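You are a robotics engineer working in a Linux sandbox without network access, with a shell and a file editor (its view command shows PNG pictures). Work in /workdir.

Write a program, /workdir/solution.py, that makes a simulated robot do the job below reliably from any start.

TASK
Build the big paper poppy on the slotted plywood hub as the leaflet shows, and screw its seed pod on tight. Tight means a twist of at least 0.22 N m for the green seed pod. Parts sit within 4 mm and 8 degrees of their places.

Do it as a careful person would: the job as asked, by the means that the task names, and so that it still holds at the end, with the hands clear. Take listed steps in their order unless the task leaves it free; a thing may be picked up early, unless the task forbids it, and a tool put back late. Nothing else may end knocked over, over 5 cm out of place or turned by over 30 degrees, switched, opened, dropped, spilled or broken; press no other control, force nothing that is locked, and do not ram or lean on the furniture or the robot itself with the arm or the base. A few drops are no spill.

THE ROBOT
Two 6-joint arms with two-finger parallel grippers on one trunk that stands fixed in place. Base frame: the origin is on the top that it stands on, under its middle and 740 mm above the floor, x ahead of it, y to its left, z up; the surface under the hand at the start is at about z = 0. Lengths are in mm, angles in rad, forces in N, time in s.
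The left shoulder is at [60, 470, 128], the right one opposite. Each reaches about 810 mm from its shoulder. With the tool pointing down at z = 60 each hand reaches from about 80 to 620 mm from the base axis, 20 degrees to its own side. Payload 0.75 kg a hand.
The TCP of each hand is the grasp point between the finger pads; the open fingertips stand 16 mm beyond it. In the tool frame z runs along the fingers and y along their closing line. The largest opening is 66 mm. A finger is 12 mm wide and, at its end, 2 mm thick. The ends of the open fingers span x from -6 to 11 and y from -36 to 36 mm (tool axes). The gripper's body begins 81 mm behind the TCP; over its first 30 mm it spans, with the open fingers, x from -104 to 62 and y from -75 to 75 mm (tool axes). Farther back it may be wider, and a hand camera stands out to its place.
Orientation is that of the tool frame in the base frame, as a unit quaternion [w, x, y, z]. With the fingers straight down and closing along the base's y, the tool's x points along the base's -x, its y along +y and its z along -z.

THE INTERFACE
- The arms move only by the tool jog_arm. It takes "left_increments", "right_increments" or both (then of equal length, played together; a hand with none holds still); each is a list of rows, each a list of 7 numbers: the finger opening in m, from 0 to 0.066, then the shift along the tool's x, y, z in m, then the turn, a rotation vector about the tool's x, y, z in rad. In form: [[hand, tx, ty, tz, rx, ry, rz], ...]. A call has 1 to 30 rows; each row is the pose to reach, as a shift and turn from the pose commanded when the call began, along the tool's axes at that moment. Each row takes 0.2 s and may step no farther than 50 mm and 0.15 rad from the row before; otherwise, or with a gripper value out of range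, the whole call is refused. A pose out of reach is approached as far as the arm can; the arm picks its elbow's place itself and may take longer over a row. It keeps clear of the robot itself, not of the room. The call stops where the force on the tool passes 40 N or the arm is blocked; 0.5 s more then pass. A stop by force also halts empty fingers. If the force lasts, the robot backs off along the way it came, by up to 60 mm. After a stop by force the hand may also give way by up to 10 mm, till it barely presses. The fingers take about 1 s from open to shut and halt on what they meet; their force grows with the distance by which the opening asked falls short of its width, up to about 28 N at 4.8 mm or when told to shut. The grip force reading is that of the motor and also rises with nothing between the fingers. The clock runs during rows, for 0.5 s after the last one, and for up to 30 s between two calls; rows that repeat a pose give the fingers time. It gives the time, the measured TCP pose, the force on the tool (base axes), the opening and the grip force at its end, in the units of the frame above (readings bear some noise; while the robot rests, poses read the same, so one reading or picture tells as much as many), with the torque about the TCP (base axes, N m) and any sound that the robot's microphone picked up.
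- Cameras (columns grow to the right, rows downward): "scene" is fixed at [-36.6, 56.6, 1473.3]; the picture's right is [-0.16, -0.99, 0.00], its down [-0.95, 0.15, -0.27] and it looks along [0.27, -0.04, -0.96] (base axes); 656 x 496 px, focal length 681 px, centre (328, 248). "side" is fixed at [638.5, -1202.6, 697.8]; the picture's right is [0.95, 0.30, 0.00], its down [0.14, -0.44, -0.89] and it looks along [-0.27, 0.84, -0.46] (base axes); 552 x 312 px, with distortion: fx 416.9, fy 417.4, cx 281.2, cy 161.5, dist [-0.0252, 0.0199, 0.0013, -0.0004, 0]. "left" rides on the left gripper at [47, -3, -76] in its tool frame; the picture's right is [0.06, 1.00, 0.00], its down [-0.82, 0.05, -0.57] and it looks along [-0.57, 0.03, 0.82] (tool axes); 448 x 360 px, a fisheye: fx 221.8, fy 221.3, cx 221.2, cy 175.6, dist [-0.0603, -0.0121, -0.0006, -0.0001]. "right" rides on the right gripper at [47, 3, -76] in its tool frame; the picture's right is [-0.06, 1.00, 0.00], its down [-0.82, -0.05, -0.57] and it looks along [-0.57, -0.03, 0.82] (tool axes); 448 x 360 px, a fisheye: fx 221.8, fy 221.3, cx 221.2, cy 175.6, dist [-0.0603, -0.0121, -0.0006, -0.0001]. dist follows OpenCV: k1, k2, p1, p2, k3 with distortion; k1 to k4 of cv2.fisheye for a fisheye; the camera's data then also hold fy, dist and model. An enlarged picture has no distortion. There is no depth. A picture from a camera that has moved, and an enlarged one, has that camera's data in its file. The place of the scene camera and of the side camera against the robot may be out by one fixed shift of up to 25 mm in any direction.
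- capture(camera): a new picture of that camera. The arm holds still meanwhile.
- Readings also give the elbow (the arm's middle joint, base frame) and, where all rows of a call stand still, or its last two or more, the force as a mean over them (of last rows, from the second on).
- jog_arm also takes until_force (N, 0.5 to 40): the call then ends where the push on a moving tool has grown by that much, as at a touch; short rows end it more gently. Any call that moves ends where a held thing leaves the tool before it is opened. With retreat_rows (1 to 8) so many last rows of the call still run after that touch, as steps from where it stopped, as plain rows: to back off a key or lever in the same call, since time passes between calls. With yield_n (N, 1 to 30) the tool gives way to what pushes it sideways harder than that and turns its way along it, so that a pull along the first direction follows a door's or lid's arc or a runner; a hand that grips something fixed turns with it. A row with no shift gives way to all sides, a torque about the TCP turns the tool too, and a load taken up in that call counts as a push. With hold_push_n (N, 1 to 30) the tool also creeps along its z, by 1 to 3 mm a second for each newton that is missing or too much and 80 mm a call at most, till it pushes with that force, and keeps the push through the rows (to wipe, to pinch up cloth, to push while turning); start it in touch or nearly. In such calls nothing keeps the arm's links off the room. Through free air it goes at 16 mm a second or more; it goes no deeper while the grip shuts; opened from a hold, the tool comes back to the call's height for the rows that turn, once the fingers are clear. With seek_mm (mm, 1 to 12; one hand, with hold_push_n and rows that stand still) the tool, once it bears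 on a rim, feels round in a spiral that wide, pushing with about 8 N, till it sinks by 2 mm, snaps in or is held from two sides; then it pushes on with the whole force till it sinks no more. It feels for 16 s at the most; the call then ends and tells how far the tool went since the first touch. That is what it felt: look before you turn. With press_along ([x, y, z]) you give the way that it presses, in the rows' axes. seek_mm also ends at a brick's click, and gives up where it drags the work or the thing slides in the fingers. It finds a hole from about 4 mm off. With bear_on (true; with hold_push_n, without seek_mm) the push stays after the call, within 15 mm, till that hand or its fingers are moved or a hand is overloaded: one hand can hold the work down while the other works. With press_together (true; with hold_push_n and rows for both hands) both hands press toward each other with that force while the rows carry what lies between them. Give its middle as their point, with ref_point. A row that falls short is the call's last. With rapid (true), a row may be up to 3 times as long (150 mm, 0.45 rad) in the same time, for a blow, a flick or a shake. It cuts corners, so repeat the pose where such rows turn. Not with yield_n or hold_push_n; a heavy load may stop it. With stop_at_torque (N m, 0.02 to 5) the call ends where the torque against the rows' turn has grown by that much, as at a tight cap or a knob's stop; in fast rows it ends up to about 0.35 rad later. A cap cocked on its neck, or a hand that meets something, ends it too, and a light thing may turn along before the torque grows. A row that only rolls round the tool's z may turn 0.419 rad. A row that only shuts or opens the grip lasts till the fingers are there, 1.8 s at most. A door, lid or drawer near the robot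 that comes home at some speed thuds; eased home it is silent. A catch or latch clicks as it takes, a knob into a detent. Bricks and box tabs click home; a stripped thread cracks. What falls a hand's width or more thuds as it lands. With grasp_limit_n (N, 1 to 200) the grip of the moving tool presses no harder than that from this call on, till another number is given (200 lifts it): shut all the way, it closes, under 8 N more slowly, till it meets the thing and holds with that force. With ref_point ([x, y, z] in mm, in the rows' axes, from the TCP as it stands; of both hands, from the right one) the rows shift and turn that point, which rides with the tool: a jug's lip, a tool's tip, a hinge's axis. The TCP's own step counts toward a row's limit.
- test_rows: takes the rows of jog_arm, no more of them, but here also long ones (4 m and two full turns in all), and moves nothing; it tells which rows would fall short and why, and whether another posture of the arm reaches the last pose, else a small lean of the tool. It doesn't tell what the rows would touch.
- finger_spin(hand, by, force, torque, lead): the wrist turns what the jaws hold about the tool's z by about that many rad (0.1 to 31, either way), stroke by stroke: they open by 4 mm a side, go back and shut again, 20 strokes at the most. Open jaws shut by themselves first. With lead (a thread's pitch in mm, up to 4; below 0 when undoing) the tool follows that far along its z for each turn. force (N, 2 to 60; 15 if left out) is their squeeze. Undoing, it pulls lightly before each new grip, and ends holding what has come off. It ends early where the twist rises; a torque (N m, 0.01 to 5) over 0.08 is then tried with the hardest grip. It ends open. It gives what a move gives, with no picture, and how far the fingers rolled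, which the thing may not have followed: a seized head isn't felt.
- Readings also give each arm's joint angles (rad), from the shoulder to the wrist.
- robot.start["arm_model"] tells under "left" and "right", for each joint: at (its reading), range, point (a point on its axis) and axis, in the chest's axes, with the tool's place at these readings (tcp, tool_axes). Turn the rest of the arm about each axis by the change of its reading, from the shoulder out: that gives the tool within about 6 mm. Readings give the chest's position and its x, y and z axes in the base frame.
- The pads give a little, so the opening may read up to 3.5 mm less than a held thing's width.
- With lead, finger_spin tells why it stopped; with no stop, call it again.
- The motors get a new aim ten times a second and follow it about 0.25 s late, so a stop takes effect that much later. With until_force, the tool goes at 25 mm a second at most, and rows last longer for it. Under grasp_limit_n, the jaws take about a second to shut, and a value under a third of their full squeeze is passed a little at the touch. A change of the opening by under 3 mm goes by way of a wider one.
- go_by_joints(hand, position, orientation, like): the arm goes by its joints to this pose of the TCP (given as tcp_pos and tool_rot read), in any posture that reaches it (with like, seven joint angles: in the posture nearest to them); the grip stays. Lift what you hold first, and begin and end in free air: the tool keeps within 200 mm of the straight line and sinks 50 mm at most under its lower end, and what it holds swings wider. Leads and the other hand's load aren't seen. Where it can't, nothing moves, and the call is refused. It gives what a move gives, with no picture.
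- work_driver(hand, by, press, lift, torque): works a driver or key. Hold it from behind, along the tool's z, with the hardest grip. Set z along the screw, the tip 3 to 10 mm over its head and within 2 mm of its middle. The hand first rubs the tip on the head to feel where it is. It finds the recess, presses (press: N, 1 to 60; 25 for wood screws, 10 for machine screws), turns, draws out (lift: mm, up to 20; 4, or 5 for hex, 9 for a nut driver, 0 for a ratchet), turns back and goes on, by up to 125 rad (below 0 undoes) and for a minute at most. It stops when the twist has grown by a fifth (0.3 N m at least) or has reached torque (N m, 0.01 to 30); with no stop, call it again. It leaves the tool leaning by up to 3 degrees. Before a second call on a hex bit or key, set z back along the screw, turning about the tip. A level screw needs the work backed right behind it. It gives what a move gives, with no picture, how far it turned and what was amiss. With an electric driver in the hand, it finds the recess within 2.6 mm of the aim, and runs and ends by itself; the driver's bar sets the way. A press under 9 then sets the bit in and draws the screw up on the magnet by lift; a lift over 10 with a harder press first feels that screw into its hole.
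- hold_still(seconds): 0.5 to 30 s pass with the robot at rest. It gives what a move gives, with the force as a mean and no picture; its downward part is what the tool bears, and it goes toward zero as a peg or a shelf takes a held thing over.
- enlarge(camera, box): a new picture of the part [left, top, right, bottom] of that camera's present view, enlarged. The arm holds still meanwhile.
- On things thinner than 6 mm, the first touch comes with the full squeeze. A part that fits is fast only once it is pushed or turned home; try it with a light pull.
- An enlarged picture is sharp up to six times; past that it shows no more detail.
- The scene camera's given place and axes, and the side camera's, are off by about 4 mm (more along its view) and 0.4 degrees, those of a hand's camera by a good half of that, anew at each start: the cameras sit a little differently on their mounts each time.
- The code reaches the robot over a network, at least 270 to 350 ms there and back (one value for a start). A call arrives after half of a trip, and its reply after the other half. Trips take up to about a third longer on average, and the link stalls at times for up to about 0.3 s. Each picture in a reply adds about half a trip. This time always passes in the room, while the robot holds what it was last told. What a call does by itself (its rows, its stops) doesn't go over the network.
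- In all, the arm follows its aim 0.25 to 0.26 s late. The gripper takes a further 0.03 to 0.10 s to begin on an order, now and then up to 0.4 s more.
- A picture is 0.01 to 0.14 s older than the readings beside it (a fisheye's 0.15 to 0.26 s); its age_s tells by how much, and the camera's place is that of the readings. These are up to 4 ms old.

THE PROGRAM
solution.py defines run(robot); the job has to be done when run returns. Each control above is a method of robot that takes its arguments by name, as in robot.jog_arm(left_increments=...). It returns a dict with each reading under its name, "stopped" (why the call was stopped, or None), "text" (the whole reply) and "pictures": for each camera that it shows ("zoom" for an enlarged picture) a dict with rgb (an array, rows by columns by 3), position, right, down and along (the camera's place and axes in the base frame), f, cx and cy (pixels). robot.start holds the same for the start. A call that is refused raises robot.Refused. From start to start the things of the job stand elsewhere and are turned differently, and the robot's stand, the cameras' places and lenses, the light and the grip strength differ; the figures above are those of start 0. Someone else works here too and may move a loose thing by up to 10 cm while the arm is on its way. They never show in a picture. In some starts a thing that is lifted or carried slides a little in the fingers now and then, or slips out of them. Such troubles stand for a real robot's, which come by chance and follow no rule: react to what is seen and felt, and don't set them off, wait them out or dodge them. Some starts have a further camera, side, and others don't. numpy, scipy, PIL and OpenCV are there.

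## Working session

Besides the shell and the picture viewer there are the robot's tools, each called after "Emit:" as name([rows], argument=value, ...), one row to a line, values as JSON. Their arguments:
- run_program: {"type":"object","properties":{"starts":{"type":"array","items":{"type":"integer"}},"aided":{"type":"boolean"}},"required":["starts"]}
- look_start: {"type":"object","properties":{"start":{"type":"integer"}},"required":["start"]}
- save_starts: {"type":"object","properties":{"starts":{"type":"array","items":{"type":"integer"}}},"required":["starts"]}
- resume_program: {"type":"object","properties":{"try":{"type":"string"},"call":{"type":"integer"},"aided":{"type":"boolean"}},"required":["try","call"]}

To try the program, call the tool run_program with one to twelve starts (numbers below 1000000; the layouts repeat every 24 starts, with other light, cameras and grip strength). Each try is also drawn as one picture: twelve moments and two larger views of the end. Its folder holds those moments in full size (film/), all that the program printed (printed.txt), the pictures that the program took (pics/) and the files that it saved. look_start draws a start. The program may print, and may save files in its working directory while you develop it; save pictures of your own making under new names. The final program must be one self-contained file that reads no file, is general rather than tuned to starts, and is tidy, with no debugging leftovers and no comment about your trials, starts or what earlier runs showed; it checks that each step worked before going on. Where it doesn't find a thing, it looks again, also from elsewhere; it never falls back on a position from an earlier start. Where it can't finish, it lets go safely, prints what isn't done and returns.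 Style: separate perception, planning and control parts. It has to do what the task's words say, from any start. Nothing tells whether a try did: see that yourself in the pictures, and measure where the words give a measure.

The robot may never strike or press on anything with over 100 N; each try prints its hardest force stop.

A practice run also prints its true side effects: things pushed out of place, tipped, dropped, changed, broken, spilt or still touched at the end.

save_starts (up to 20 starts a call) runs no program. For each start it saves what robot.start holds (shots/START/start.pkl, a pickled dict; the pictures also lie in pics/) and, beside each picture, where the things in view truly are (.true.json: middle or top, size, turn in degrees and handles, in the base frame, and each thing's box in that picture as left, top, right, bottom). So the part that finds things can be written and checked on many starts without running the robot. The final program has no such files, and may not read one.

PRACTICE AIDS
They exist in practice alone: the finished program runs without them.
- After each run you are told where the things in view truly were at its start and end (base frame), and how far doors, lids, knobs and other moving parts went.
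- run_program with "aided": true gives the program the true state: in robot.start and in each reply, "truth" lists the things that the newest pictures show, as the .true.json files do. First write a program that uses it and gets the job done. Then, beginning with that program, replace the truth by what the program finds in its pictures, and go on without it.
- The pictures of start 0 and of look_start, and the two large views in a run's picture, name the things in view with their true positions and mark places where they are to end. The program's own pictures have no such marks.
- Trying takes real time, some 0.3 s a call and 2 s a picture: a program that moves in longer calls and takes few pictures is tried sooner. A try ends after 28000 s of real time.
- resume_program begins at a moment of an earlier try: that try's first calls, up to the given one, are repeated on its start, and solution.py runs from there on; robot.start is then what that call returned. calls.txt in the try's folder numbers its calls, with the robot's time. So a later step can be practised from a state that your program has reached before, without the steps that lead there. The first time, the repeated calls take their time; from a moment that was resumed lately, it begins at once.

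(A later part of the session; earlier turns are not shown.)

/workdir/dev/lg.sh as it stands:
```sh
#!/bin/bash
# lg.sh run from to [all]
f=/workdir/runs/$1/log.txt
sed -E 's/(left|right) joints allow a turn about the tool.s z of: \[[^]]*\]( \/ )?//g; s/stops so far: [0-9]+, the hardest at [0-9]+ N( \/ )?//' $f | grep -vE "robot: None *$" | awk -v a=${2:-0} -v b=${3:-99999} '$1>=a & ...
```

```bash
cd /workdir/dev; sed -n 150,640p src/30_planning.py
```

```text
        self.tree = cKDTree(self.points)

    def room_for(self, points, most=40.0):
        return min(self.tree.query(points, distance_upper_bound=most)[0].min(), most)

    def room(self, kinematics, angles, tool, width, opening, most=40.0):
        """How many mm the hand and the forearm have to spare."""
        _, elbow, wrist = kinematics.joints_at(angles)
        corners = carry(tool, HAND_CORNERS)
        room = min(self.room_for(np.linspace(elbow, wrist, 8), most + 45) - 45,
                   corners[:, 2].min() - 12, (WORKROOM - np.abs(corners[:, :2])).min())
        local = (self.points - tool[:3, 3]) @ tool[:3, :3]
        local[:, 1] = np.abs(local[:, 1])
        local = local[(local < np.add((63, 76, FINGER_TIP), most)).all(1) & (local[:, 0] > -124 - most)]
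        if len(local):
            centres, halves, margins = hand_shape(round(width), round(opening))
            outside = np.maximum(np.abs(local[:, None] - centres) - halves, 0)
            room = min(room, (np.sqrt(np.square(outside).sum(-1).min(0)) - margins).min())
        return room


class Planner:
    """Decides what to do next and how to get there, from what is known of the world."""

    DARING = (0.0, 3.0, 7.0)  # how many mm of the margins round the hand may be given up, where need be

    def __init__(self, rig, world):
        self.rig, self.world = rig, world
        self.site, self.daring = None, self.DARING[0]
        self.failures, self.shifts = Counter(), Counter()  # what has gone wrong, and how often each kind was put down

    # ---- room and reach

    def span(self, side, pose):
        """How far a pose is from an arm's shoulder."""
        return np.linalg.norm(pose[:3, 3] - self.rig.arms[side].shoulder)

    def cloud(self, part):
        return flower_cloud(self.world.fitted) if part.kind == "hub" else CLOUDS[part.kind]

    def space(self, *absent, extra=()):
        parts = [part for part in [self.world.hub] + self.world.loose if part is not None and part not in absent]
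        return Space(fixture_cloud(self.world), *(carry(part.pose, self.cloud(part)) for part in parts), *extra)

    def strain(self, side, space, tools, width=WIDE_OPEN, opening=WIDE_OPEN):
        """A cost for how hard pressed an arm is at some poses; infinite where it can't take them."""
        kinematics = self.rig.arms[side]
        postures = [self.rig.angles_for(side, tool) for tool in tools]
        slack = min(map(kinematics.slack, postures))
        if slack < 0.04 or any(kinematics.was_refused(angles, self.daring) for angles in postures):
            return np.inf
        foot_room = min(kinematics.foot_room(angles, opening) for angles in postures)
        if foot_room < 12 - 2 * self.daring:
            return np.inf
        room = min(space.room(kinematics, angles, tool, width, opening, 8.0) for angles, tool in zip(postures, tools))
        if room < -self.daring:
            return np.inf
        return max(0.35 - slack, 0) * 2 + max(6 - room, 0) / 10 + max(30 - foot_room, 0) / 10

    def strain_at(self, side, space, tool, grasp):
        tools = (tool, shift(z=HOVER / 2) @ tool, shift(z=HOVER) @ tool)
        return self.strain(side, space, tools, grasp.width, grasp.opening)

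    def viewpoint(self, side, point, reach, roll=0.0, lean=0.0):
        """Joint readings for a clear look at a point, as near as may be to a roll and an outward lean."""
        space, kinematics = self.space(), self.rig.arms[side]
        outward = rot_z(bearing(point - kinematics.shoulder))
        choices = sorted(itertools.product(np.arange(-0.3, 1.2, 0.1), np.arange(-2.8, 2.9, 0.4), (0, 40, 100, 200)),
                         key=lambda choice: abs(choice[0] - lean) + 0.3 * abs(choice[1] - roll) + choice[2] / 200)
        for leaning, rolled, farther in choices:
            tool = frame(outward @ rot_y(-leaning) @ rot_z(-rolled) @ DOWN, point) @ shift(-10, 0, -reach - farther)
            angles = self.rig.angles_for(side, tool)
            if (kinematics.slack(angles) > 0.08 and kinematics.foot_room(angles, WIDE_OPEN) > 30
                    and not kinematics.was_refused(angles)
                    and space.room(kinematics, angles, tool, WIDE_OPEN, WIDE_OPEN) > 25):
                return angles
        return None

    def off_foot(self, side, tool, opening):
        """The readings for a pose, which is moved outward if it is too near to the arm's foot for that opening."""
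        kinematics = self.rig.arms[side]
        outward = kinematics.outward(tool[:3, 3])
        for step in range(0, 60, 4):
            angles = self.rig.angles_for(side, shift(*step * outward) @ tool)
            if kinematics.foot_room(angles, opening) > 16:
                break
        return angles

    # ---- routes

    def raised(self, side, angles, height, farthest):
        """The posture with the tool lifted to some height and drawn in toward the shoulder."""
        kinematics, tool = self.rig.arms[side], self.rig.tool(side, angles)
        tool[2, 3] = max(tool[2, 3], height)
        outward = np.array([np.cos(angles[0]), np.sin(angles[0]), 0])
        tool[:3, 3] -= outward * max((tool[:3, 3] - kinematics.shoulder) @ outward - farthest, 0)
        for _ in range(20):
            lifted = self.rig.angles_for(side, tool)
            if lifted[2] - kinematics.crank > 0.2:
                break
            tool[:3, 3] -= 8 * outward
        lifted[5] = angles[5] + wrap(lifted[5] - angles[5])
        return np.clip(lifted, kinematics.low + 0.03, kinematics.high - 0.03)

    def route(self, side, start, goal, width, opening, load=None, grip=None):
        """Joint readings to pass through; load is the part in the hand and grip its pose in the tool's axes."""
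        space, kinematics = self.space(load), self.rig.arms[side]
        carried = None if load is None else carry(grip, self.cloud(load)[::3])

        def room(angles):
            tool = self.rig.tool(side, angles)
            spare = min(space.room(kinematics, angles, tool, width, opening, 25.0), tool[2, 3] - 30)
            if carried is None:
                return spare
            points = carry(tool, carried)
            return min(spare, space.room_for(points, 25.0), points[:, 2].min())

        def tightest(points, enough):
            least = np.inf
            for first, second in zip(points, points[1:]):
                count = int((np.abs(second - first) * (30, 30, 25, 12, 12, 8)).max()) + 2
                for angles in np.linspace(first, second, count):
                    least = min(least, room(angles))
                    if least < enough:
                        return least
            return least

        wanted, best = min(22, room(start) - 1.5, room(goal) - 1.5), (-np.inf, None)
        for farthest, height in itertools.product((900, 380, 240), (0, 100, 130, 170, 220, 280)):
            points = [start, self.raised(side, start, height, 900), self.raised(side, start, height, farthest),
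                      self.raised(side, goal, height, farthest), self.raised(side, goal, height, 900), goal]
            least = tightest(points, best[0])
            if least > best[0]:
                best = (least, points)
            if least >= wanted:
                break
        return [second for first, second in zip(best[1], best[1][1:]) if np.abs(second - first).max() > 1e-3] or [goal]

    # ---- moves

    def picks(self, part, space, grasps=None):
        """Yields the (cost, side, grasp) triples by which a part can be taken."""
        sides = [side for side in SIDES if self.span(side, part.pose) < 790]
        found = False
        for grasp, side in itertools.product(grasps or grasps_for(part, self.world.fitted), sides):
            if found and grasp.cost >= LAST_RESORT:
                return
            strain = self.strain_at(side, space, part.pose @ grasp.tool, grasp)
            if np.isfinite(strain):
                found = found or grasp.cost < LAST_RESORT
                yield grasp.cost + strain + 0.4 * self.failures[side, id(grasp.tool)], side, grasp

    def way_out(self, part):
        """The sideways shift with which a part is best begun to be lifted, to keep it off its neighbours."""
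        others = [carry(other.pose, self.cloud(other))
                  for other in [self.world.hub] + self.world.loose if other is not part]
        space, points = Space(ROBOT_CLOUD, *others), carry(part.pose, self.cloud(part))
        return max([np.zeros(3)] + list(circle(9, 0, 8)) * (not stands(part.kind, part.pose)),
                   key=lambda aside: min(space.room_for(points + aside + height * UP, 9.0) for height in (3, 10, 20)))

    def touching_flower(self):
        """The loose parts that lie in, on or under the flower."""
        flower = carry(self.world.hub.pose, flower_cloud(self.world.fitted))
        return [part for part in self.world.loose if plan_gap(carry(part.pose, CLOUDS[part.kind]), flower) < 3]

    def fallen(self):
        """The loose parts that rest on the flower alone, and would go along with it."""
        return [part for part in self.touching_flower()
                if carry(part.pose, CLOUDS[part.kind])[:, 2].min() > SOCKET_TOP - 10]

    def picks_now(self, part):
        """All ways to take a part as things stand, the cheapest first."""
        own = flower_cloud(self.world.fitted, post=False) if part.kind == "hub" else CLOUDS[part.kind]
        beyond_grip = own[np.hypot(own[:, 0], own[:, 1]) > (16 if part.kind in (*BLADES, "hub") else 40)]
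        space = self.space(part, extra=[carry(part.pose, beyond_grip)])
        return sorted(self.picks(part, space), key=lambda entry: entry[0])

    def cheapest(self, part, picks, goals, space, limit=np.inf):
        """The best move out of some picks and some (cost, pose, place) goals, if one costs less than limit."""
        best = None
        for pick_cost, side, grasp in picks:
            for goal_cost, goal, place in goals:
                cost = pick_cost + goal_cost
                if cost < limit - 0.05 and (grasp.fits or place is None):
                    cost += self.strain_at(side, space, goal @ grasp.tool, grasp)
                    if cost < limit:
                        action = "shift" if place is None else "fit"
                        best, limit = Move(cost, side, part, grasp, goal, place, action), cost
        return best

    def fitting_goals(self, kind, hub):
        turns = [np.eye(4)] if kind in BLADES else headings((0, 0, 0), 360, 30)
        return [(0.3 * self.failures[place], hub @ PLACES[place][1] @ turn, place)
                for place in self.world.open_places(kind) for turn in turns]

    def fitting(self, part, picks):
        """The best move that takes a part straight to a place where it covers no other."""
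        goals = [] if is_propped(self.world.hub.pose) else self.fitting_goals(part.kind, self.world.hub.pose)
        others = [carry(other.pose, CLOUDS[other.kind]) for other in self.world.loose if other is not part]
        if others and part.kind in BLADES:
            gaps = [plan_gap(carry(goal, CLOUDS[part.kind]), np.concatenate(others)) for _, goal, _ in goals]
            goals = [(cost + 8 / gap, goal, place) for (cost, goal, place), gap in zip(goals, gaps) if gap > 6]
        return self.cheapest(part, picks, goals, self.space(part))

    def adopting(self, part):
        """The move that takes over a part which has dropped into its place."""
        place, grasp, space = self.world.place_of(part), GRASPS[part.kind][0], self.space(part)
        goals = [goal for _, goal, other in self.fitting_goals(part.kind, self.world.hub.pose) if other == place]
        moves = [Move(self.strain_at(side, space, goal @ grasp.tool, grasp), side, part, grasp, goal, place, "adopt")
                 for side in SIDES for goal in goals]
        return min(moves, key=lambda move: (move.cost, self.span(move.side, move.goal)))

    def free_ground(self, points):
        """How far points are from anything that isn't bare table or a loose part."""
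        depth = cv2.distanceTransform(self.world.ground.astype(np.uint8), cv2.DIST_L2, 3) * World.PITCH
        cells = np.rint((points[..., :2] - World.LOW) / World.PITCH).astype(int)
        inside = ((cells >= 0) & (cells < depth.shape[::-1])).all(-1)
        return np.where(inside, depth[cells[..., 1] * inside, cells[..., 0] * inside], 0)

    def flower_before(self, kind, site):
        """The cloud of the flower as it will stand when the last part of some kind has its turn."""
        return carry(site, flower_cloud(self.world.fitted if kind == "large" else self.world.fitted | set(range(8))))

    def spots(self, part):
        """(cost, pose) pairs at which a part can lie clear of everything and of the flower to be, the best first."""
        if part.kind in BLADES:
            turns = [BLADES[part.kind].lying(yaw) for yaw in np.arange(0, 360, 20) * DEG]
            turns = [shift(*-carry(turn, BLADES[part.kind].middle / 2)[:2]) @ turn for turn in turns]
        else:
            turns = [np.eye(4)]
        grid = block((0, -640, 0), (560, 640, 0), 20)
        flower = carry(self.site, np.r_[flower_cloud(range(8)), flower_cloud(range(8)) * 1.06])
        taken = cKDTree(self.space(part, extra=[flower]).points[:, :2])
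        grid = grid[(self.free_ground(grid) > 30) & (taken.query(grid[:, :2])[0] > 40)]
        found = []
        for turn in turns:
            points = grid[:, None] + carry(turn, CLOUDS[part.kind][::5])
            gaps = np.minimum(taken.query(points[..., :2], distance_upper_bound=45)[0],
                              self.free_ground(points) + 5).min(1)
            found += [((45 - min(gap, 45)) / 30 + np.linalg.norm(spot - self.site[:3, 3]) / 1500, shift(*spot) @ turn)
                      for gap, spot in zip(gaps, grid) if gap > 17]
        return sorted(found, key=lambda entry: entry[0])

    def setting_aside(self, part, picks, must_help=False):
        """A move to a spot on the table; if may be, to one from which the part can be fitted straight away."""
        if not picks:
            return None
        now, then = self.space(part), self.space(part, self.world.hub, extra=[self.flower_before(part.kind, self.site)])
        at_site = self.space(part, self.world.hub)
        seats = [goal for _, goal, _ in self.fitting_goals(part.kind, self.site)[::1 if part.kind in BLADES else 3]]
        fitters = [(grasp.cost + min(self.strain_at(side, at_site, seat @ grasp.tool, grasp) for seat in seats),
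                    side, grasp) for side in SIDES for grasp in GRASPS[part.kind][:24] if grasp.fits]
        fitters = sorted((entry for entry in fitters if np.isfinite(entry[0])), key=lambda entry: entry[0])
        best, limit = None, np.inf
        for cost, spot in self.spots(part):
            if cost + picks[0][0] > limit - 0.3:
                break
            near = [side for side in SIDES if self.span(side, spot) < 720]
            near_fitters = [entry for entry in fitters if entry[1] in near]
            onward = self.cheapest(part, near_fitters, [(0, spot, None)], then, limit - cost)
            if onward or not must_help:
                goals = [(cost + (onward.cost if onward else 4), spot, None)]
                move = self.cheapest(part, [entry for entry in picks[:30] if entry[1] in near], goals, now, limit)
                best, limit = (move, move.cost) if move else (best, limit)
        return best

    def righting(self, part, picks):
        """A move that turns an overturned part back: the hand leans one way to take it and the other way to let go.

        Petals and ring are let go tipped, and drop the right way up; a pod on its head goes by way of its side.
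        """
        tips = (-90, -20, -10, 0, 10, 20, 90) if part.kind == "pod" else range(-64, 65, 8)
        cloud, choices = CLOUDS[part.kind], []
        for pick, tip in itertools.product(picks, tips):
            spin = wrap(bearing(pick[2].tool[:, 1]) - np.pi / 2, np.pi)
            pose = frame(rot_y(rest_pitch(part.kind) + tip * DEG) @ rot_z(-spin))
            points, hand = carry(pose, cloud), carry(pose @ pick[2].tool, HAND_CORNERS)
            drop = max(points[:, 2].min() + 18 - hand[:, 2].min(), 0)
            if drop < (5 if part.kind == "pod" else 45):
                pose = shift(*-points.mean(0)[:2], drop - points[:, 2].min()) @ pose
                choices.append(((tip / 40) ** 2 + drop / 25, pick, pose))
        spots, turns = self.spots(part), [np.eye(4)] if part.kind in BLADES else headings((0, 0, 0), 360, 30)
        spots = [(cost + max(250 - self.world.edge_gap(spot[:2, 3]), 0) / 60, spot) for cost, spot in spots]
        spots = [(cost, frame(rot_z(heading(spot)), (*carry(spot, cloud.mean(0))[:2], 0)) @ turn)
                 for cost, spot in sorted(spots, key=lambda entry: entry[0])[::1 + len(spots) * len(turns) // 400]
                 for turn in turns]
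        space, best, limit = self.space(part), None, np.inf
        for cost, pick, pose in sorted(choices, key=lambda choice: choice[0] + choice[1][0])[:60]:
            goals = [(cost + spot_cost, spot @ pose, None) for spot_cost, spot in spots]
            move = self.cheapest(part, [pick], goals, space, limit - 0.2)
            best, limit = (move._replace(action="turn"), move.cost) if move else (best, limit)
        return best

    def pushing(self, part, space=None):
        """A move that pushes a petal which can't be gripped to where it can, if need be by way of a second push."""
        first = space is None
        if first and (part.kind not in BLADES or stands(part.kind, part.pose) or self.picks_now(part)):
            return None
        space, blade, points = space or self.space(part), BLADES[part.kind], carry(part.pose, CLOUDS[part.kind])
        taken, with_it, moves = cKDTree(space.points[:, :2]), Space(space.points, points), []

        def overlap(motion):
            return np.mean(taken.query(carry(motion, points)[:, :2])[0] < 7)

        for opening, tools, motion in petal_pushes(blade, part.pose):
            goal = motion @ part.pose
            middle = carry(goal, blade.middle)
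            if overlap(motion) > overlap(np.eye(4)) + 0.03 or not self.free_ground(middle):
                continue
            grasps = [Grasp(index / 40, inverse(part.pose) @ tool, opening, opening, False)
                      for index, tool in enumerate(tools)]
            picks = list(self.picks(part, with_it, grasps))
            move = self.cheapest(part, picks, [(20 * overlap(motion), goal, None)], space)
            if move:
                pushed = Part(part.kind, blade.laid(goal, overturned(part.kind, goal)))
                onward = min((cost for cost, _, _ in self.picks(pushed, space)), default=np.inf)
                second = first and np.isinf(onward) and self.pushing(pushed, space)
                moves.append(move._replace(cost=move.cost + (3 + second.cost if second else onward), action="push"))
        return min((move for move in moves if np.isfinite(move.cost)), key=lambda move: move.cost, default=None)

    def tipping(self):
        """A move that holds the flower on edge over a free spot, to shed what has fallen into it."""
        hub, best, limit = self.world.hub, None, np.inf
        around = self.space(hub, *self.fallen())
        picks = [pick for pick in self.picks_now(hub) or self.picks(hub, around) if pick[2].tool[2, 2] < -0.999]
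        swept = np.r_[drum(FLOWER_RADIUS, 20, 60, 60), drum(125, 60, 100, 60)]
        spots = [(cost, carry(spot, BLADES["large"].middle) * (1, 1, 0))
                 for cost, spot in self.spots(Part("large", np.eye(4)))]
        spots = sorted(((cost + max(250 - self.world.edge_gap(spot[:2]), 0) / 60, spot) for cost, spot in spots[::5]),
                       key=lambda entry: entry[0])
        for pick_cost, side, grasp in (min(own, key=lambda pick: pick[0]) for own in
                                       ([pick for pick in picks if pick[1] == side] for side in SIDES) if own):
            for (cost, spot), turn in itertools.product(spots, (1.4, -1.4)):
                if cost + pick_cost > limit - 0.05:
                    break
                way = rot_z(bearing(self.rig.arms[side].outward(spot)) + turn)
                middle = spot + 80 * way[:, 0] + (FLOWER_RADIUS + 25) * UP
                tools = [frame(way @ rot_y(-tip) @ DOWN, middle) for tip in (0, TIPPED / 2, TIPPED)]
                cost += pick_cost + self.strain(side, around, tools, grasp.width, grasp.width)
                goals = [tool @ inverse(grasp.tool) for tool in tools]
                if cost < limit and all(around.room_for(carry(goal, swept)) > 20 for goal in goals):
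                    best, limit = Move(cost, side, hub, grasp, goals[-1], None, "tip"), cost
        return best

    # ---- the flower's site

    def in_the_way(self, site):
        """The loose parts that a flower at some site would cover or shut in before their turn."""
        least, hardest = (9, 3.0) if site is self.world.hub.pose else (16, 2.0)

        def hindered(part):
            flower = self.flower_before(part.kind, site)
            gap = plan_gap(carry(part.pose, CLOUDS[part.kind]), flower)
            if gap < least or gap >= 80:
                return gap < least
            space = self.space(part, self.world.hub, extra=[flower, flower + (0, 0, 8)])
            return not any(cost < hardest for cost, _, _ in self.picks(part, space))
        return list(filter(hindered, self.world.loose))

    def builders(self, site):
        """For each kind still to be fitted, the arms that could fit it anywhere on a hub at this site.

        A new site needs some reach to spare, as the hub won't come to stand exactly on it.
        """
        space, spare = Space(fixture_cloud(self.world)), 0 if site is self.world.hub.pose else 8

        def can_fit(side, kind):
            farther, grasp = shift(*spare * self.rig.arms[side].outward(site[:3, 3])) @ site, GRASPS[kind][0]
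            strains = (self.strain_at(side, space, goal @ grasp.tool, grasp)
                       for _, goal, _ in self.fitting_goals(kind, farther))
            return (all if kind in BLADES else any)(map(np.isfinite, strains))
        kinds = {PLACES[place][0] for place in self.world.open_places()}
        return {kind: [side for side in SIDES if can_fit(side, kind)] for kind in kinds}

    def choose_site(self):
        """Where to build: the fewest extra moves, with room and reach to spare. Gives the hub's move too."""
        world, hub = self.world, self.world.hub
        ways = {part: self.picks_now(part) for part in world.loose}
        pickers = {part: {side for _, side, grasp in ways[part] if grasp.fits and grasp.cost < 1}
                   for part in world.loose}
        shut_in = [part for part in world.loose if not ways[part] and any(self.picks(part, self.space(part, hub)))]
        fixtures = Space(fixture_cloud(world))
        uprights = Space(fixtures.points[fixtures.points[:, 2] > SOCKET_TOP + 2])
        whole, picks = flower_cloud(range(8))[::3], None

        def relays(able):
            return sum(1.6 for part in world.loose if not pickers[part] & set(able(part.kind)))

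        staying = -1.2 - 0.3 * len(world.fitted) - 1.5 * self.shifts["hub"]
        candidates = [] if is_propped(hub.pose) else [(staying, hub.pose)]
        if self.site is not None and distance(self.site, hub.pose) > 25 and not is_propped(self.site):
            candidates.append((-0.3, self.site))
        grid = block((140, -330, 0), (500, 330, 0), 19)
        grid = grid[(self.free_ground(grid) > HUB_RADIUS + 10)
                    & (fixtures.tree.query(grid + 10 * UP)[0] > HUB_RADIUS + 15)]
        candidates += [(0.0, frame(rot_z(heading(hub.pose)), spot)) for spot in grid]
        estimates = []
        for cost, pose in candidates:
            spans = {side: np.linalg.norm((pose[:3, 3] - self.rig.arms[side].shoulder)[:2]) for side in SIDES}
            within = [side for side in SIDES if 280 < spans[side] < 590]
            if within and np.linalg.norm(pose[:2, 3]) > POLE_FOOT + FLOWER_RADIUS + (14 if pose is hub.pose else 24):
                cost += max(0, max(spans[side] for side in within) - 545) / 80
                near = sum(np.linalg.norm(carry(part.pose, CLOUDS[part.kind].mean(0))[:2] - pose[:2, 3]) < 165
                           for part in world.loose if part.kind != "large")
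                estimates.append((cost + relays(lambda kind: within) + near, cost, pose))
        best = (np.inf, None, None)
        for estimate, base, pose in sorted(estimates, key=lambda entry: entry[0]):
            if estimate > best[0] - 0.1:
                break
            for turn in (0,) if pose is hub.pose or pose is self.site else (0, 15, -15, 30, -30, 45):
                site = pose @ frame(rot_z(turn * DEG)) if turn else pose
                if not turn and pose is not hub.pose and distance(pose, hub.pose) < 25:
                    continue
                room = min(2.5 * fixtures.room_for(carry(site, whole)), uprights.room_for(carry(site, whole), 45.0))
                cost = base + abs(turn) / 300 + (45 - room) / 20
                if room < (6 if pose is hub.pose else 22) or cost + estimate - base - 1.5 > best[0]:
                    continue
                able = self.builders(site)
                cost += relays(able.get) if all(able.values()) else np.inf
                if cost < best[0]:
                    cost += sum(12 if part in shut_in else 1 for part in self.in_the_way(site))
                if cost < best[0]:
                    picks = self.picks_now(hub) if picks is None and pose is not hub.pose else picks
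                    move = None if pose is hub.pose else self.cheapest(hub, picks, [(0, site, None)], fixtures)
                    if move or pose is hub.pose:
                        best = (cost, site, move)
        return best[1:]

    def next_move(self):
        """The next thing to do, with the widest margins that leave a way on; None if there is none."""
        for self.daring in self.DARING:
            move = self.best_move()
            if move:
                return move
        return None

    def rescue(self, part):
        """A move that takes a fallen part out of the flower, until that has failed too often."""
        picks = self.picks_now(part) * (self.failures[part] < 2)
        if overturned(part.kind, part.pose):
            return self.righting(part, picks)
        return (part in self.world.due() and self.fitting(part, picks)) or self.setting_aside(part, picks)

    def best_move(self):
        world, fallen = self.world, self.fallen()
        if fallen or not world.due():
            self.site = world.hub.pose
            move = next(filter(None, map(self.rescue, fallen)), None)
            return move or (self.tipping() if not fallen or self.daring == self.DARING[-1] else None)
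        self.site, hub_move = self.choose_site()
        if self.site is None:
            return None
        by_nearness = sorted(world.loose, key=lambda part: distance(part.pose, self.site))
        due = [part for part in by_nearness if part in world.due()]
        blockers = self.in_the_way(self.site)
        attempts = itertools.chain(
            (self.righting(part, self.picks_now(part)) for part in by_nearness if overturned(part.kind, part.pose)),
            (self.setting_aside(part, self.picks_now(part))
             for part in by_nearness if part in blockers and (hub_move or part not in due)),
            [hub_move] if hub_move else (self.fitting(part, self.picks_now(part))
                                         for part in sorted(due, key=lambda part: self.failures[part])),
            (self.setting_aside(part, self.picks_now(part), True) for part in due),
            map(self.pushing, due))
        return next(filter(None, attempts), None)

    @staticmethod
    def as_held(move, grip):
        """The one pick that stands for how a part has come to sit in the hand; grip is its pose in the tool's axes."""
        tool = inverse(grip)
        lowest_tip = carry(tool, finger_hull(move.grasp.width, 1)[:4])[:, 2].min()
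        fits = move.grasp.fits and (move.part.kind not in BLADES or lowest_tip > HUB_TOP - SLOT_FLOOR + 0.5)
        return [(0.0, move.side, move.grasp._replace(tool=tool, fits=fits))]

    def onward(self, move, grip):
        """The move planned anew for a held part, or None if it can't be made."""
        if move.place is not None:
            return self.fitting(move.part, self.as_held(move, grip))
        return self.cheapest(move.part, self.as_held(move, grip), [(0, move.goal, None)], self.space(move.part))

    def giving_up(self, move, grip):
        """A move that puts a held part down on the table, for a fresh start."""
        aside = move.part.kind != "hub" and self.setting_aside(move.part, self.as_held(move, grip))
        return aside or move._replace(place=None, goal=move.part.pose)
```

```bash
cd /workdir/dev; sed -n 1,150p src/30_planning.py; sed -n 132,175p src/10_base.py
```

```text
# ======================================================================================
# Planning: grasps, free room, routes, the site of the flower and the next move
# ======================================================================================

# A grasp is the tool's pose in a part's frame, with the fingers' opening before and on the part.
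Grasp = namedtuple("Grasp", "cost tool opening width fits")
# A move takes a part to a goal pose: a place on the hub or, with place None, a spot on or over the table.
# Its action is to "fit" or "adopt" the part there, or else to "shift", "push", "turn" or "tip" it.
Move = namedtuple("Move", "cost side part grasp goal place action")

HOVER, TIPPED = 40.0, 80 * DEG
LAST_RESORT = 4.0  # grasps that cost this much are weighed only where no cheaper one will do
PARKED = {"left": np.array([1.8, -0.42, 2.08, 0, 1.48, 0]), "right": np.array([-1.8, -0.42, 2.08, 0, 1.48, 0])}
WORKROOM = np.array([800.0, 865.0])  # how far ahead and to each side a hand may go; walls may stand beyond


def pinch(height, lean, yaw=0.0):
    """The tool's pose with the pads centred at some height on a part's axis."""
    return frame(rot_z(yaw) @ rot_y(-lean) @ DOWN, (0, 0, height)) @ shift(-PAD_X, 0, -12)


def petal_grasps():
    """By the peg's head. With the blade away from the camera the peg's foot is in view, as fitting needs.

    Reversed and canted grasps only serve to carry a petal to a better spot.
    """
    plain = [Grasp(((lean - 12) / 25) ** 2, pinch(26, lean * DEG), 30, 15, True) for lean in range(-12, 61, 8)]
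    reverse = [Grasp(0.5 + ((lean - 20) / 30) ** 2, pinch(26, -lean * DEG, np.pi), 30, 15, False)
               for lean in range(-4, 61, 16)]
    canted = [Grasp(LAST_RESORT + abs(cant) / 20 + abs(lean - 24) / 40,
                    shift(z=27) @ frame(rot_x(cant * DEG)) @ tool, 32, 17, False)
              for cant in (20, -20, 35, -35) for lean in (4, 20, 36, 52)
              for tool in (pinch(0, lean * DEG), pinch(0, -lean * DEG, np.pi))]
    return plain + reverse + canted


def petal_pushes(blade, pose):
    """Yields the ways to push a lying petal: the fingers' opening, the tool's poses to choose from, and the motion.

    The shut fingertips beside its blade swing it round its peg; the open fingers astride its neck draw it along.
    """
    peg, ahead = shift(*pose[:2, 3]), rot_z(bearing(carry(pose, blade.middle) - pose[:3, 3]))

    def tools(edge, turns):
        tips = (*edge[:2], max(edge[2] - 11, 7.0))
        return [frame(ahead @ turn @ DOWN, tips) @ shift(-PAD_X, 0, -FINGER_TIP) for turn in turns]

    for sign in (1, -1):
        beside = carry(pose, blade.side(0.62) * (1, sign, 1)) + ahead @ (-10, 9 * sign, 0)
        turns = [rot_y(lean * DEG) @ rot_z(yaw * DEG) for lean in (0, 15, -15) for yaw in range(0, 360, 60)]
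        for angle in (30, 45, 65):
            yield 0.0, tools(beside, turns), peg @ frame(rot_z(-sign * angle * DEG)) @ inverse(peg)
    neck = blade.side(np.linspace(0, 1, 40))
    neck = carry(pose, neck[np.abs(neck[:, 1] - 28).argmin()] * (1, 0, 1)) - 8 * ahead[:, 0]
    turns = [rot_y(lean * DEG) @ rot_z(yaw * DEG) for lean in (0, 8, -8, 16, -16, 24, -30) for yaw in (0, 180)]
    for length in (40, 65):
        yield WIDE_OPEN, tools(neck, turns), shift(*length * ahead[:, 0])


def round_grasps(height, opening, width, cost=0.0):
    return [Grasp(cost + (lean / 22) ** 2, pinch(height + abs(lean) / 12, lean * DEG, yaw * DEG), opening, width, True)
            for lean in (0, -10, 10, -20, 20, -30) for yaw in range(0, 360, 20)]


def turning_grasps(height, opening, width, spacing):
    """From all round a part's closing line, for when it lies on its side or upside down."""
    return [Grasp(0.0, pinch(height, lean * DEG, yaw * DEG), opening, width, False)
            for lean in range(30, 331, 6) for yaw in range(0, 360, spacing)]


def grasps_for(part, fitted):
    """The grasps that suit a part as it lies; one that is far from upright needs a closing line near level."""
    def from_above(grasps, slope):
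        tools = ((part.pose @ grasp.tool, grasp) for grasp in grasps)
        return [(tool, grasp) for tool, grasp in tools if tool[2, 2] < -0.5 and abs(tool[2, 1]) < slope]
    if overturned(part.kind, part.pose):
        return [grasp._replace(cost=3 * abs(tool[2, 1])) for tool, grasp in from_above(TURNING_GRASPS[part.kind], 0.5)]
    if part.kind == "ring" and tilt(part.pose) > 15 * DEG:
        return [grasp._replace(cost=grasp.cost + 5 * abs(tool[2, 1]) + 8 * (1 + tool[2, 2]))
                for tool, grasp in from_above(LEANING_RING_GRASPS, 0.15)]
    return STUD_END_GRASPS if part.kind == "hub" and "ring" in fitted else GRASPS[part.kind]


GRASPS = {kind: sorted(grasps, key=lambda grasp: grasp.cost) for kind, grasps in {
    "large": petal_grasps(), "small": petal_grasps(), "ring": round_grasps(7.5, WIDE_OPEN, 54),
    "pod": round_grasps(13, 50, 32), "hub": round_grasps(30, 40, 23) + round_grasps(48, 24, 7, 1.0)}.items()}

STUD_END_GRASPS = round_grasps(55, 24, 7, 1.0)
LEANING_RING_GRASPS = [Grasp((lean / 45) ** 2, pinch(6 + abs(lean) / 25, lean * DEG, yaw * DEG), WIDE_OPEN, 54,
                             -30 <= lean <= 20) for lean in range(-50, 51, 10) for yaw in range(0, 360, 10)]
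TURNING_GRASPS = {"large": turning_grasps(9, 30, 15, 180), "small": turning_grasps(9, 30, 15, 180),
                  "ring": turning_grasps(3, WIDE_OPEN, 55, 20), "pod": turning_grasps(15, 50, 33, 20)}

CLOUDS = {**{kind: np.r_[blade.surface(), block((*-PEG_HALF, 0), (*PEG_HALF, PEG_HEIGHT), 7)]
             for kind, blade in BLADES.items()},
          "ring": np.r_[drum(RING_RADIUS + 1, 0, RING_TOP, 36), circle(15, RING_TOP, 12)],
          "pod": np.r_[drum(POD_RADIUS, 0, POD_TOP), circle(POD_RADIUS, 15)]}
DISC_CLOUD = np.concatenate([circle(HUB_RADIUS, 0, 60)]
                            + [circle(r, HUB_TOP, int(r)) for r in (68, 58, 48, 38, 28, 18)])
POST_CLOUD = np.concatenate([circle(BOSS_RADIUS, z) for z in (26, 32, BOSS_TOP)]
                            + [circle(STUD_RADIUS, z, 8) for z in (46, 53, STUD_TOP)])
ROBOT_CLOUD = np.concatenate(
    [circle(POLE_FOOT if z < 55 else 40 if z < 125 else POLE_RADIUS, z, 30 if z < 125 else 12)
     for z in range(0, 560, 13)]
    + [circle(radius, z, int(radius / 2)) + (60, y, 0) for y in (470, -470)
       for radius, z in [(ARM_FOOT, 0), (ARM_FOOT, 15), (90, 15)] + [(62, z) for z in range(30, 180, 15)]])


def flower_cloud(fitted, post=True):
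    parts = [carry(pose, CLOUDS[kind]) for kind, pose in map(RESTING.get, fitted)]
    return np.concatenate([DISC_CLOUD] + [POST_CLOUD] * post + parts)


def fixture_cloud(world):
    clouds = [ROBOT_CLOUD]
    stub = block((-SOCKET_HALF, -SOCKET_HALF, 7), (SOCKET_HALF, SOCKET_HALF, SOCKET_TOP - BOARD_TOP), 9)
    for board in world.boards:
        clouds.append(carry(board.pose, block((*np.negative(board.half), BOARD_TOP), (*board.half, BOARD_TOP), 9)))
        clouds += [socket + stub @ board.pose[:3, :3].T for socket in board.sockets()]
    if world.leaflet is not None:
        face = block((0, -LEAFLET_HALF, 0), (0, LEAFLET_HALF, LEAFLET_HEIGHT), 12)
        clouds.append(carry(world.leaflet, face + np.outer(face[:, 2] * np.tan(LEAFLET_LEAN) - 5, (1, 0, 0))))
    return np.concatenate(clouds)


def plan_gap(points, others, most=80.0):
    """The gap between two clouds as seen from above."""
    return min(cKDTree(others[:, :2]).query(points[:, :2], distance_upper_bound=most)[0].min(), most)


@lru_cache(maxsize=None)
def hand_shape(width, opening):
    """The centres and half sizes of boxes round one side of the hand, and the margin that each needs."""
    levels = np.array([FINGER_TIP, 12, 8, 3, -3, -11, -20, -30, -42, -72])
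    shares = np.minimum((FINGER_TIP - levels) / 58, 1)
    fingers = [((-2 - 22 * upper, width / 2 + 5 * lower, top),
                (8.4 + 15.6 * upper, opening / 2 + 2 + 27 * upper, bottom))
               for bottom, top, lower, upper in zip(levels, levels[1:], shares, shares[1:])]
    boxes = np.r_[fingers, HAND_BOXES]
    return boxes.mean(1), (boxes[:, 1] - boxes[:, 0]) / 2, np.r_[1 + 3 * shares[1:], np.full(len(HAND_BOXES), 10.0)]


class Space:
    """Obstacles as points, besides the table and the walls."""

    def __init__(self, *clouds):
        self.points = np.concatenate(clouds)
        self.tree = cKDTree(self.points)
HUB_RADIUS, HUB_TOP, FLOWER_RADIUS = 68.0, 20.0, 166.0
BOSS_RADIUS, BOSS_TOP = 12.0, 38.0
STUD_RADIUS, STUD_TOP = 4.0, 60.0
SLOT_HALF, SLOT_FLOOR, SLOT_PITCH = np.array([6.3, 8.3]), 4.0, 3.7 * DEG
SLOTS = [frame(rot_z(k * np.pi / 4)) @ shift(x=28.0 if k % 2 else 52.0, z=SLOT_FLOOR) for k in range(8)]
SLOTS_FOR = {"large": (0, 2, 4, 6), "small": (1, 3, 5, 7)}

# A petal's frame lies in the middle of its peg's foot, with x toward the blade.
PEG_HALF, PEG_HEIGHT, PEG_BEVEL = np.array([6.0, 8.0]), 33.0, 0.7
PEG_CORNERS = block((*-PEG_HALF, 0), (*PEG_HALF, PEG_HEIGHT))

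# The ring's and the pod's frames lie in the middle of their undersides.
RING_RADIUS, RING_CORE, RING_TOP, RING_HOLE = 29.0, 17.3, 12.0, 4.6
ANTHERS = np.r_[circle(23.2, 12.8), circle(27.7, 9.3)]
POD_RADIUS, POD_TOP, POD_TRAVEL, THREAD_PITCH = 17.0, 30.0, 8.3, 1.25
POD_PROFILE = ((14.9, 0.0), (14.9, 12.0), (15.4, 11.0), (16.4, 13.0), (17.0, 19.0), (16.7, 25.0), (14.0, 28.2))

# A petal board's frame lies in the middle of its underside; it has a socket at each corner.
BOARD_HALVES, BOARD_TOP = ((111.0, 98.0), (94.0, 89.0)), 12.0
SOCKET_INSET, SOCKET_HALF, SOCKET_TOP, SOCKET_PITCH = 25.0, 14.0, 27.0, 5 * DEG

# The leaflet's frame lies in the middle of its lower edge, with x toward its back.
LEAFLET_HALF, LEAFLET_HEIGHT, LEAFLET_LEAN = 210.0, 265.0, 27 * DEG
POLE_RADIUS, POLE_FOOT, ARM_FOOT = 22.0, 52.0, 112.0


class Blade:
    """A petal's paper blade, given by its side edge (root to corner) and half of its far rim."""

    def __init__(self, side, rim, rest_pitch, flipped_pitch):
        side, rim, mirror = np.array(side), np.array(rim), np.array([1, -1, 1])
        self.side = CubicSpline(np.linspace(0, 1, len(side)), side)
        across = np.r_[side[-1:], rim, rim[-2::-1] * mirror, side[-1:] * mirror]
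        self.rim = CubicSpline(np.linspace(0, 1, len(across)), across)
        self.root, self.tip = side[0] * (1, 0, 1), rim[-1]
        self.rest_pitch, self.flipped_pitch = rest_pitch, flipped_pitch
        self.border = self.contour(0.0)
        self.coloured = self.contour(0.27)
        self.middle = self.coloured.mean(0)

    def contour(self, start):
        """The closed edge of the blade from a share of its length outward."""
        side = self.side(np.linspace(start, 1, 12))
        return np.r_[side, self.rim(np.linspace(0, 1, 12))[1:-1], side[::-1] * (1, -1, 1)]
```

```bash
cd /workdir/dev; ./lg.sh 047_start144 1372 1600 all | cut -c1-170; echo; ./lg.sh 047_start165 1590 1830 all| cut -c1-170; echo; ./lg.sh 047_start167 1077 1260 all| cut -c1-170
```

```text
1372 DROPPED pod at [307.5 -6.4 119.3 | yaw 167.6 tilt 0.6] rel [ 19.8  44.3 119.7]
1373 PRINT Setback: dropped on purpose.
1374 STEP call 668 fitted ['0', '1', '2', '3', '4', '5', '6', '7', 'ring']
1386 SURVEY 31 missing [] hub [278.4 -45.3 -0.4 | yaw -12.7 tilt 0.0] p[294  -1  38]
1403 PRINT Setback: a seed pod isn't where it was.
1403 STEP call 678 fitted ['0', '1', '2', '3', '4', '5', '6', '7', 'ring']
1412 SURVEY 32 missing ['pod'] hub [278.4 -45.3 -0.4 | yaw -12.7 tilt 0.0]
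1412 SURVEY 33 missing ['pod'] hub [278.4 -45.3 -0.4 | yaw -12.7 tilt 0.0]
1419 SURVEY 34 missing ['pod'] hub [278.4 -45.3 -0.4 | yaw -12.7 tilt 0.0]
1433 SURVEY 35 missing ['pod'] hub [278.4 -45.3 -0.4 | yaw -12.7 tilt 0.0]
1447 SURVEY 36 missing ['pod'] hub [278.4 -45.3 -0.4 | yaw -12.7 tilt 0.0]
1464 SURVEY 37 missing ['pod'] hub [278.4 -45.3 -0.4 | yaw -12.7 tilt 0.0]
1476 SURVEY 38 missing ['pod'] hub [278.4 -45.3 -0.4 | yaw -12.7 tilt 0.0]
1486 SURVEY 39 missing ['pod'] hub [278.4 -45.3 -0.4 | yaw -12.7 tilt 0.0]
1498 SURVEY 40 missing ['pod'] hub [278.4 -45.3 -0.4 | yaw -12.7 tilt 0.0]
1510 SURVEY 41 missing ['pod'] hub [278.4 -45.3 -0.4 | yaw -12.7 tilt 0.0]
1519 SURVEY 42 missing ['pod'] hub [278.4 -45.3 -0.4 | yaw -12.7 tilt 0.0]
1527 SURVEY 43 missing ['pod'] hub [278.4 -45.3 -0.4 | yaw -12.7 tilt 0.0]
1540 SURVEY 44 missing ['pod'] hub [278.4 -45.3 -0.4 | yaw -12.7 tilt 0.0]
1556 SURVEY 45 missing ['pod'] hub [278.4 -45.3 -0.4 | yaw -12.7 tilt 0.0]
1556 PLAN tip left hub [278.4 -45.3 -0.4 | yaw -12.7 tilt 0.0]->None [584.1 497.2 176.4 | yaw -11.0 tilt 80.0] cost 1.3 lean 0
1574     f214_sight_flower sh0.81/136 [279.0 -45.2 -0.1 | yaw -12.8 tilt 0.3] d (-0.3 0.1 -0.1 deg, 0.55 0.22 0.22 mm)
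1574   inspected [279.0 -45.2 -0.1 | yaw -12.8 tilt 0.0] T[282.0 -46.0 0.0 | yaw 78.0 tilt 0.0]
1574 PLAN tip left hub [279.0 -45.2 -0.1 | yaw -12.8 tilt 0.0]->None [573.6 513.8 176.4 | yaw -15.3 tilt 80.0] cost 1.3 lean 0
1578     f215_sight_flower sh0.84/100 [279.1 -45.0 0.8 | yaw -13.0 tilt 0.2] d (-0.2 0.1 -0.2 deg, 0.02 0.20 0.96 mm)
1584   close_in [0.2, -0.7, -3.2] [0.2, -0.1, -1.1]
1586   sink [281.5 -42.9  69.5] [ 0.3 -1.6  1.2]
1587   gap 6.80 32.90
1594    robot: stopped in row 4 (left hand): the held thing left the tool; the commanded pose is now the measured one heard: thud
1597 PRINT Setback: the left arm stopped: stopped in row 4 (left hand): the held thing left the tool; the commanded pose is now the measured one.
1598 STEP call 751 fitted ['0', '1', '2', '3', '4', '5', '6', '7', 'ring']

1590 DROPPED pod at [248.2 32.2 132.9 | yaw 155.5 tilt 0.6] rel [-19.   23.6 132.5]
1591 PRINT Setback: dropped on purpose.
1592 STEP call 766 fitted ['0', '1', '2', '3', '4', '5', '6', '7', 'ring']
1603 SURVEY 40 missing [] hub [255.8 2.9 0.4 | yaw -24.4 tilt 0.0] p[240  41  38]
1621 PRINT Setback: a seed pod isn't where it was.
1621 STEP call 777 fitted ['0', '1', '2', '3', '4', '5', '6', '7', 'ring']
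1632 SURVEY 41 missing ['pod'] hub [255.8 2.9 0.4 | yaw -24.4 tilt 0.0]
1632 SURVEY 42 missing ['pod'] hub [255.8 2.9 0.4 | yaw -24.4 tilt 0.0]
1639 SURVEY 43 missing ['pod'] hub [255.8 2.9 0.4 | yaw -24.4 tilt 0.0]
1654 SURVEY 44 missing ['pod'] hub [255.8 2.9 0.4 | yaw -24.4 tilt 0.0]
1670 SURVEY 45 missing ['pod'] hub [255.8 2.9 0.4 | yaw -24.4 tilt 0.0]
1685 SURVEY 46 missing ['pod'] hub [255.8 2.9 0.4 | yaw -24.4 tilt 0.0]
1697 SURVEY 47 missing ['pod'] hub [255.8 2.9 0.4 | yaw -24.4 tilt 0.0]
1707 SURVEY 48 missing ['pod'] hub [255.8 2.9 0.4 | yaw -24.4 tilt 0.0]
1718 SURVEY 49 missing ['pod'] hub [255.8 2.9 0.4 | yaw -24.4 tilt 0.0]
1730 SURVEY 50 missing ['pod'] hub [255.8 2.9 0.4 | yaw -24.4 tilt 0.0]
1740 SURVEY 51 missing ['pod'] hub [255.8 2.9 0.4 | yaw -24.4 tilt 0.0]
1748 SURVEY 52 missing ['pod'] hub [255.8 2.9 0.4 | yaw -24.4 tilt 0.0]
1759 SURVEY 53 missing ['pod'] hub [255.8 2.9 0.4 | yaw -24.4 tilt 0.0]
1776 SURVEY 54 missing ['pod'] hub [255.8 2.9 0.4 | yaw -24.4 tilt 0.0]
1776 PLAN tip right hub [255.8 2.9 0.4 | yaw -24.4 tilt 0.0]->None [419.3 -521.0 176.4 | yaw -65.0 tilt 80.0] cost 1.2 lean 0
1781     f205_sight_flower sh0.88/170 [256.6 3.2 0.3 | yaw -24.5 tilt 0.2] d (0.0 0.2 -0.2 deg, 0.53 0.60 -0.08 mm)
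1781   inspected [256.6 3.2 0.3 | yaw -24.5 tilt 0.0] T[255.0 2.0 0.0 | yaw 65.0 tilt 0.0]
1781 PLAN tip right hub [256.6 3.2 0.3 | yaw -24.5 tilt 0.0]->None [402.2 -519.9 176.4 | yaw -64.0 tilt 80.0] cost 1.2 lean 0
1785     f206_sight_flower sh0.92/155 [256.4 3.3 0.4 | yaw -24.5 tilt 0.3] d (-0.0 0.3 0.0 deg, -0.12 0.01 0.10 mm)
1797   close_in [-0.8, -1.0, -1.3] [-1.1, 0.1, -0.2] [-0.5, 2.4, 1.0] [0.5, -2.3, -1.5] [0.5, 1.0, 1.4]
1799   sink [258.8   1.5  67.7] [1.5 0.9 0.7]
1800   gap 6.90 22.60
1811   tip (38.5 1.8 130.2 deg, -1.24 1.63 2.76 mm) 7.00 [ 0.7 -0.3 -0.7] [0.2 0.1 0. ]
1822   tip (38.3 2.0 130.1 deg, -1.27 1.64 -2.75 mm) 7.00 [-2.6 -0.3 -4.3] [ 0.2 -0.   0. ]
1822    robot: stopped in row 9 (right hand): the held thing left the tool; the commanded pose is now the measured one heard: thud, thud
1825    robot: None heard: thud, thud, thud
1826 PRINT Setback: the right arm stopped: stopped in row 9 (right hand): the held thing left the tool; the commanded pose is now the measured one.
1828 STEP call 856 fitted ['0', '1', '2', '3', '4', '5', '6', '7', 'ring']

1077 DROPPED pod at [252.7 61.2 94.1 | yaw 166.0 tilt 0.5] rel [17.7  2.4 95. ]
1078 PRINT Setback: dropped on purpose.
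1081 STEP call 583 fitted ['0', '1', '2', '3', '4', '5', '6', '7', 'ring']
1092 SURVEY 21 missing ['pod'] hub [234.9 63.2 -0.9 | yaw -14.0 tilt 0.0]
1092 SURVEY 22 missing ['pod'] hub [234.9 63.2 -0.9 | yaw -14.0 tilt 0.0]
1100 SURVEY 23 missing ['pod'] hub [234.9 63.2 -0.9 | yaw -14.0 tilt 0.0]
1114 SURVEY 24 missing ['pod'] hub [234.9 63.2 -0.9 | yaw -14.0 tilt 0.0]
1128 SURVEY 25 missing ['pod'] hub [234.9 63.2 -0.9 | yaw -14.0 tilt 0.0]
1142 SURVEY 26 missing ['pod'] hub [234.9 63.2 -0.9 | yaw -14.0 tilt 0.0]
1154 SURVEY 27 missing [] hub [234.9 63.2 -0.9 | yaw -14.0 tilt 0.0] p[366 396   0]
1154 PLAN fit left pod [366.2 396.4 0.0 | yaw 0.0 tilt 0.0]->pod [234.9 63.2 49.1 | yaw 166.0 tilt 0.0] cost 1.0 lean 0
1160     f163_sight_round sh0.29/21 [363.8 444.8 3.5 | yaw -0.0 tilt 0.0] d (0.0 -0.0 -0.0 deg, -0.41 -1.95 3.51 mm)
1166     f165_sight_round sh0.20/16 [268.9 442.4 -2.4 | yaw -0.0 tilt 0.0] d (0.0 0.0 -0.0 deg, -4.48 1.63 -2.42 mm)
1166 PRINT Setback: a seed pod isn't where it was.
1166 STEP call 614 fitted ['0', '1', '2', '3', '4', '5', '6', '7', 'ring']
1172 SURVEY 28 missing ['pod'] hub [234.9 63.2 -0.9 | yaw -14.0 tilt 0.0]
1172 SURVEY 29 missing ['pod'] hub [234.9 63.2 -0.9 | yaw -14.0 tilt 0.0]
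1180 SURVEY 30 missing ['pod'] hub [234.9 63.2 -0.9 | yaw -14.0 tilt 0.0]
1195 SURVEY 31 missing ['pod'] hub [234.9 63.2 -0.9 | yaw -14.0 tilt 0.0]
1208 SURVEY 32 missing ['pod'] hub [234.9 63.2 -0.9 | yaw -14.0 tilt 0.0]
1222 SURVEY 33 missing ['pod'] hub [234.9 63.2 -0.9 | yaw -14.0 tilt 0.0]
1234 SURVEY 34 missing [] hub [234.9 63.2 -0.9 | yaw -14.0 tilt 0.0] p[360 362   0]
1234 PLAN fit left pod [360.2 362.2 0.0 | yaw 0.0 tilt 0.0]->pod [234.9 63.2 49.1 | yaw 166.0 tilt 0.0] cost 1.3 lean 0
1242     f168_sight_round sh0.27/21 [350.8 287.7 0.7 | yaw -0.0 tilt 0.0] d (0.0 0.0 -0.0 deg, -3.37 2.02 0.73 mm)
1247 PRINT Setback: a seed pod isn't where it was.
1247 STEP call 644 fitted ['0', '1', '2', '3', '4', '5', '6', '7', 'ring']
1253 SURVEY 35 missing ['pod'] hub [234.9 63.2 -0.9 | yaw -14.0 tilt 0.0]
1253 SURVEY 36 missing ['pod'] hub [234.9 63.2 -0.9 | yaw -14.0 tilt 0.0]
```

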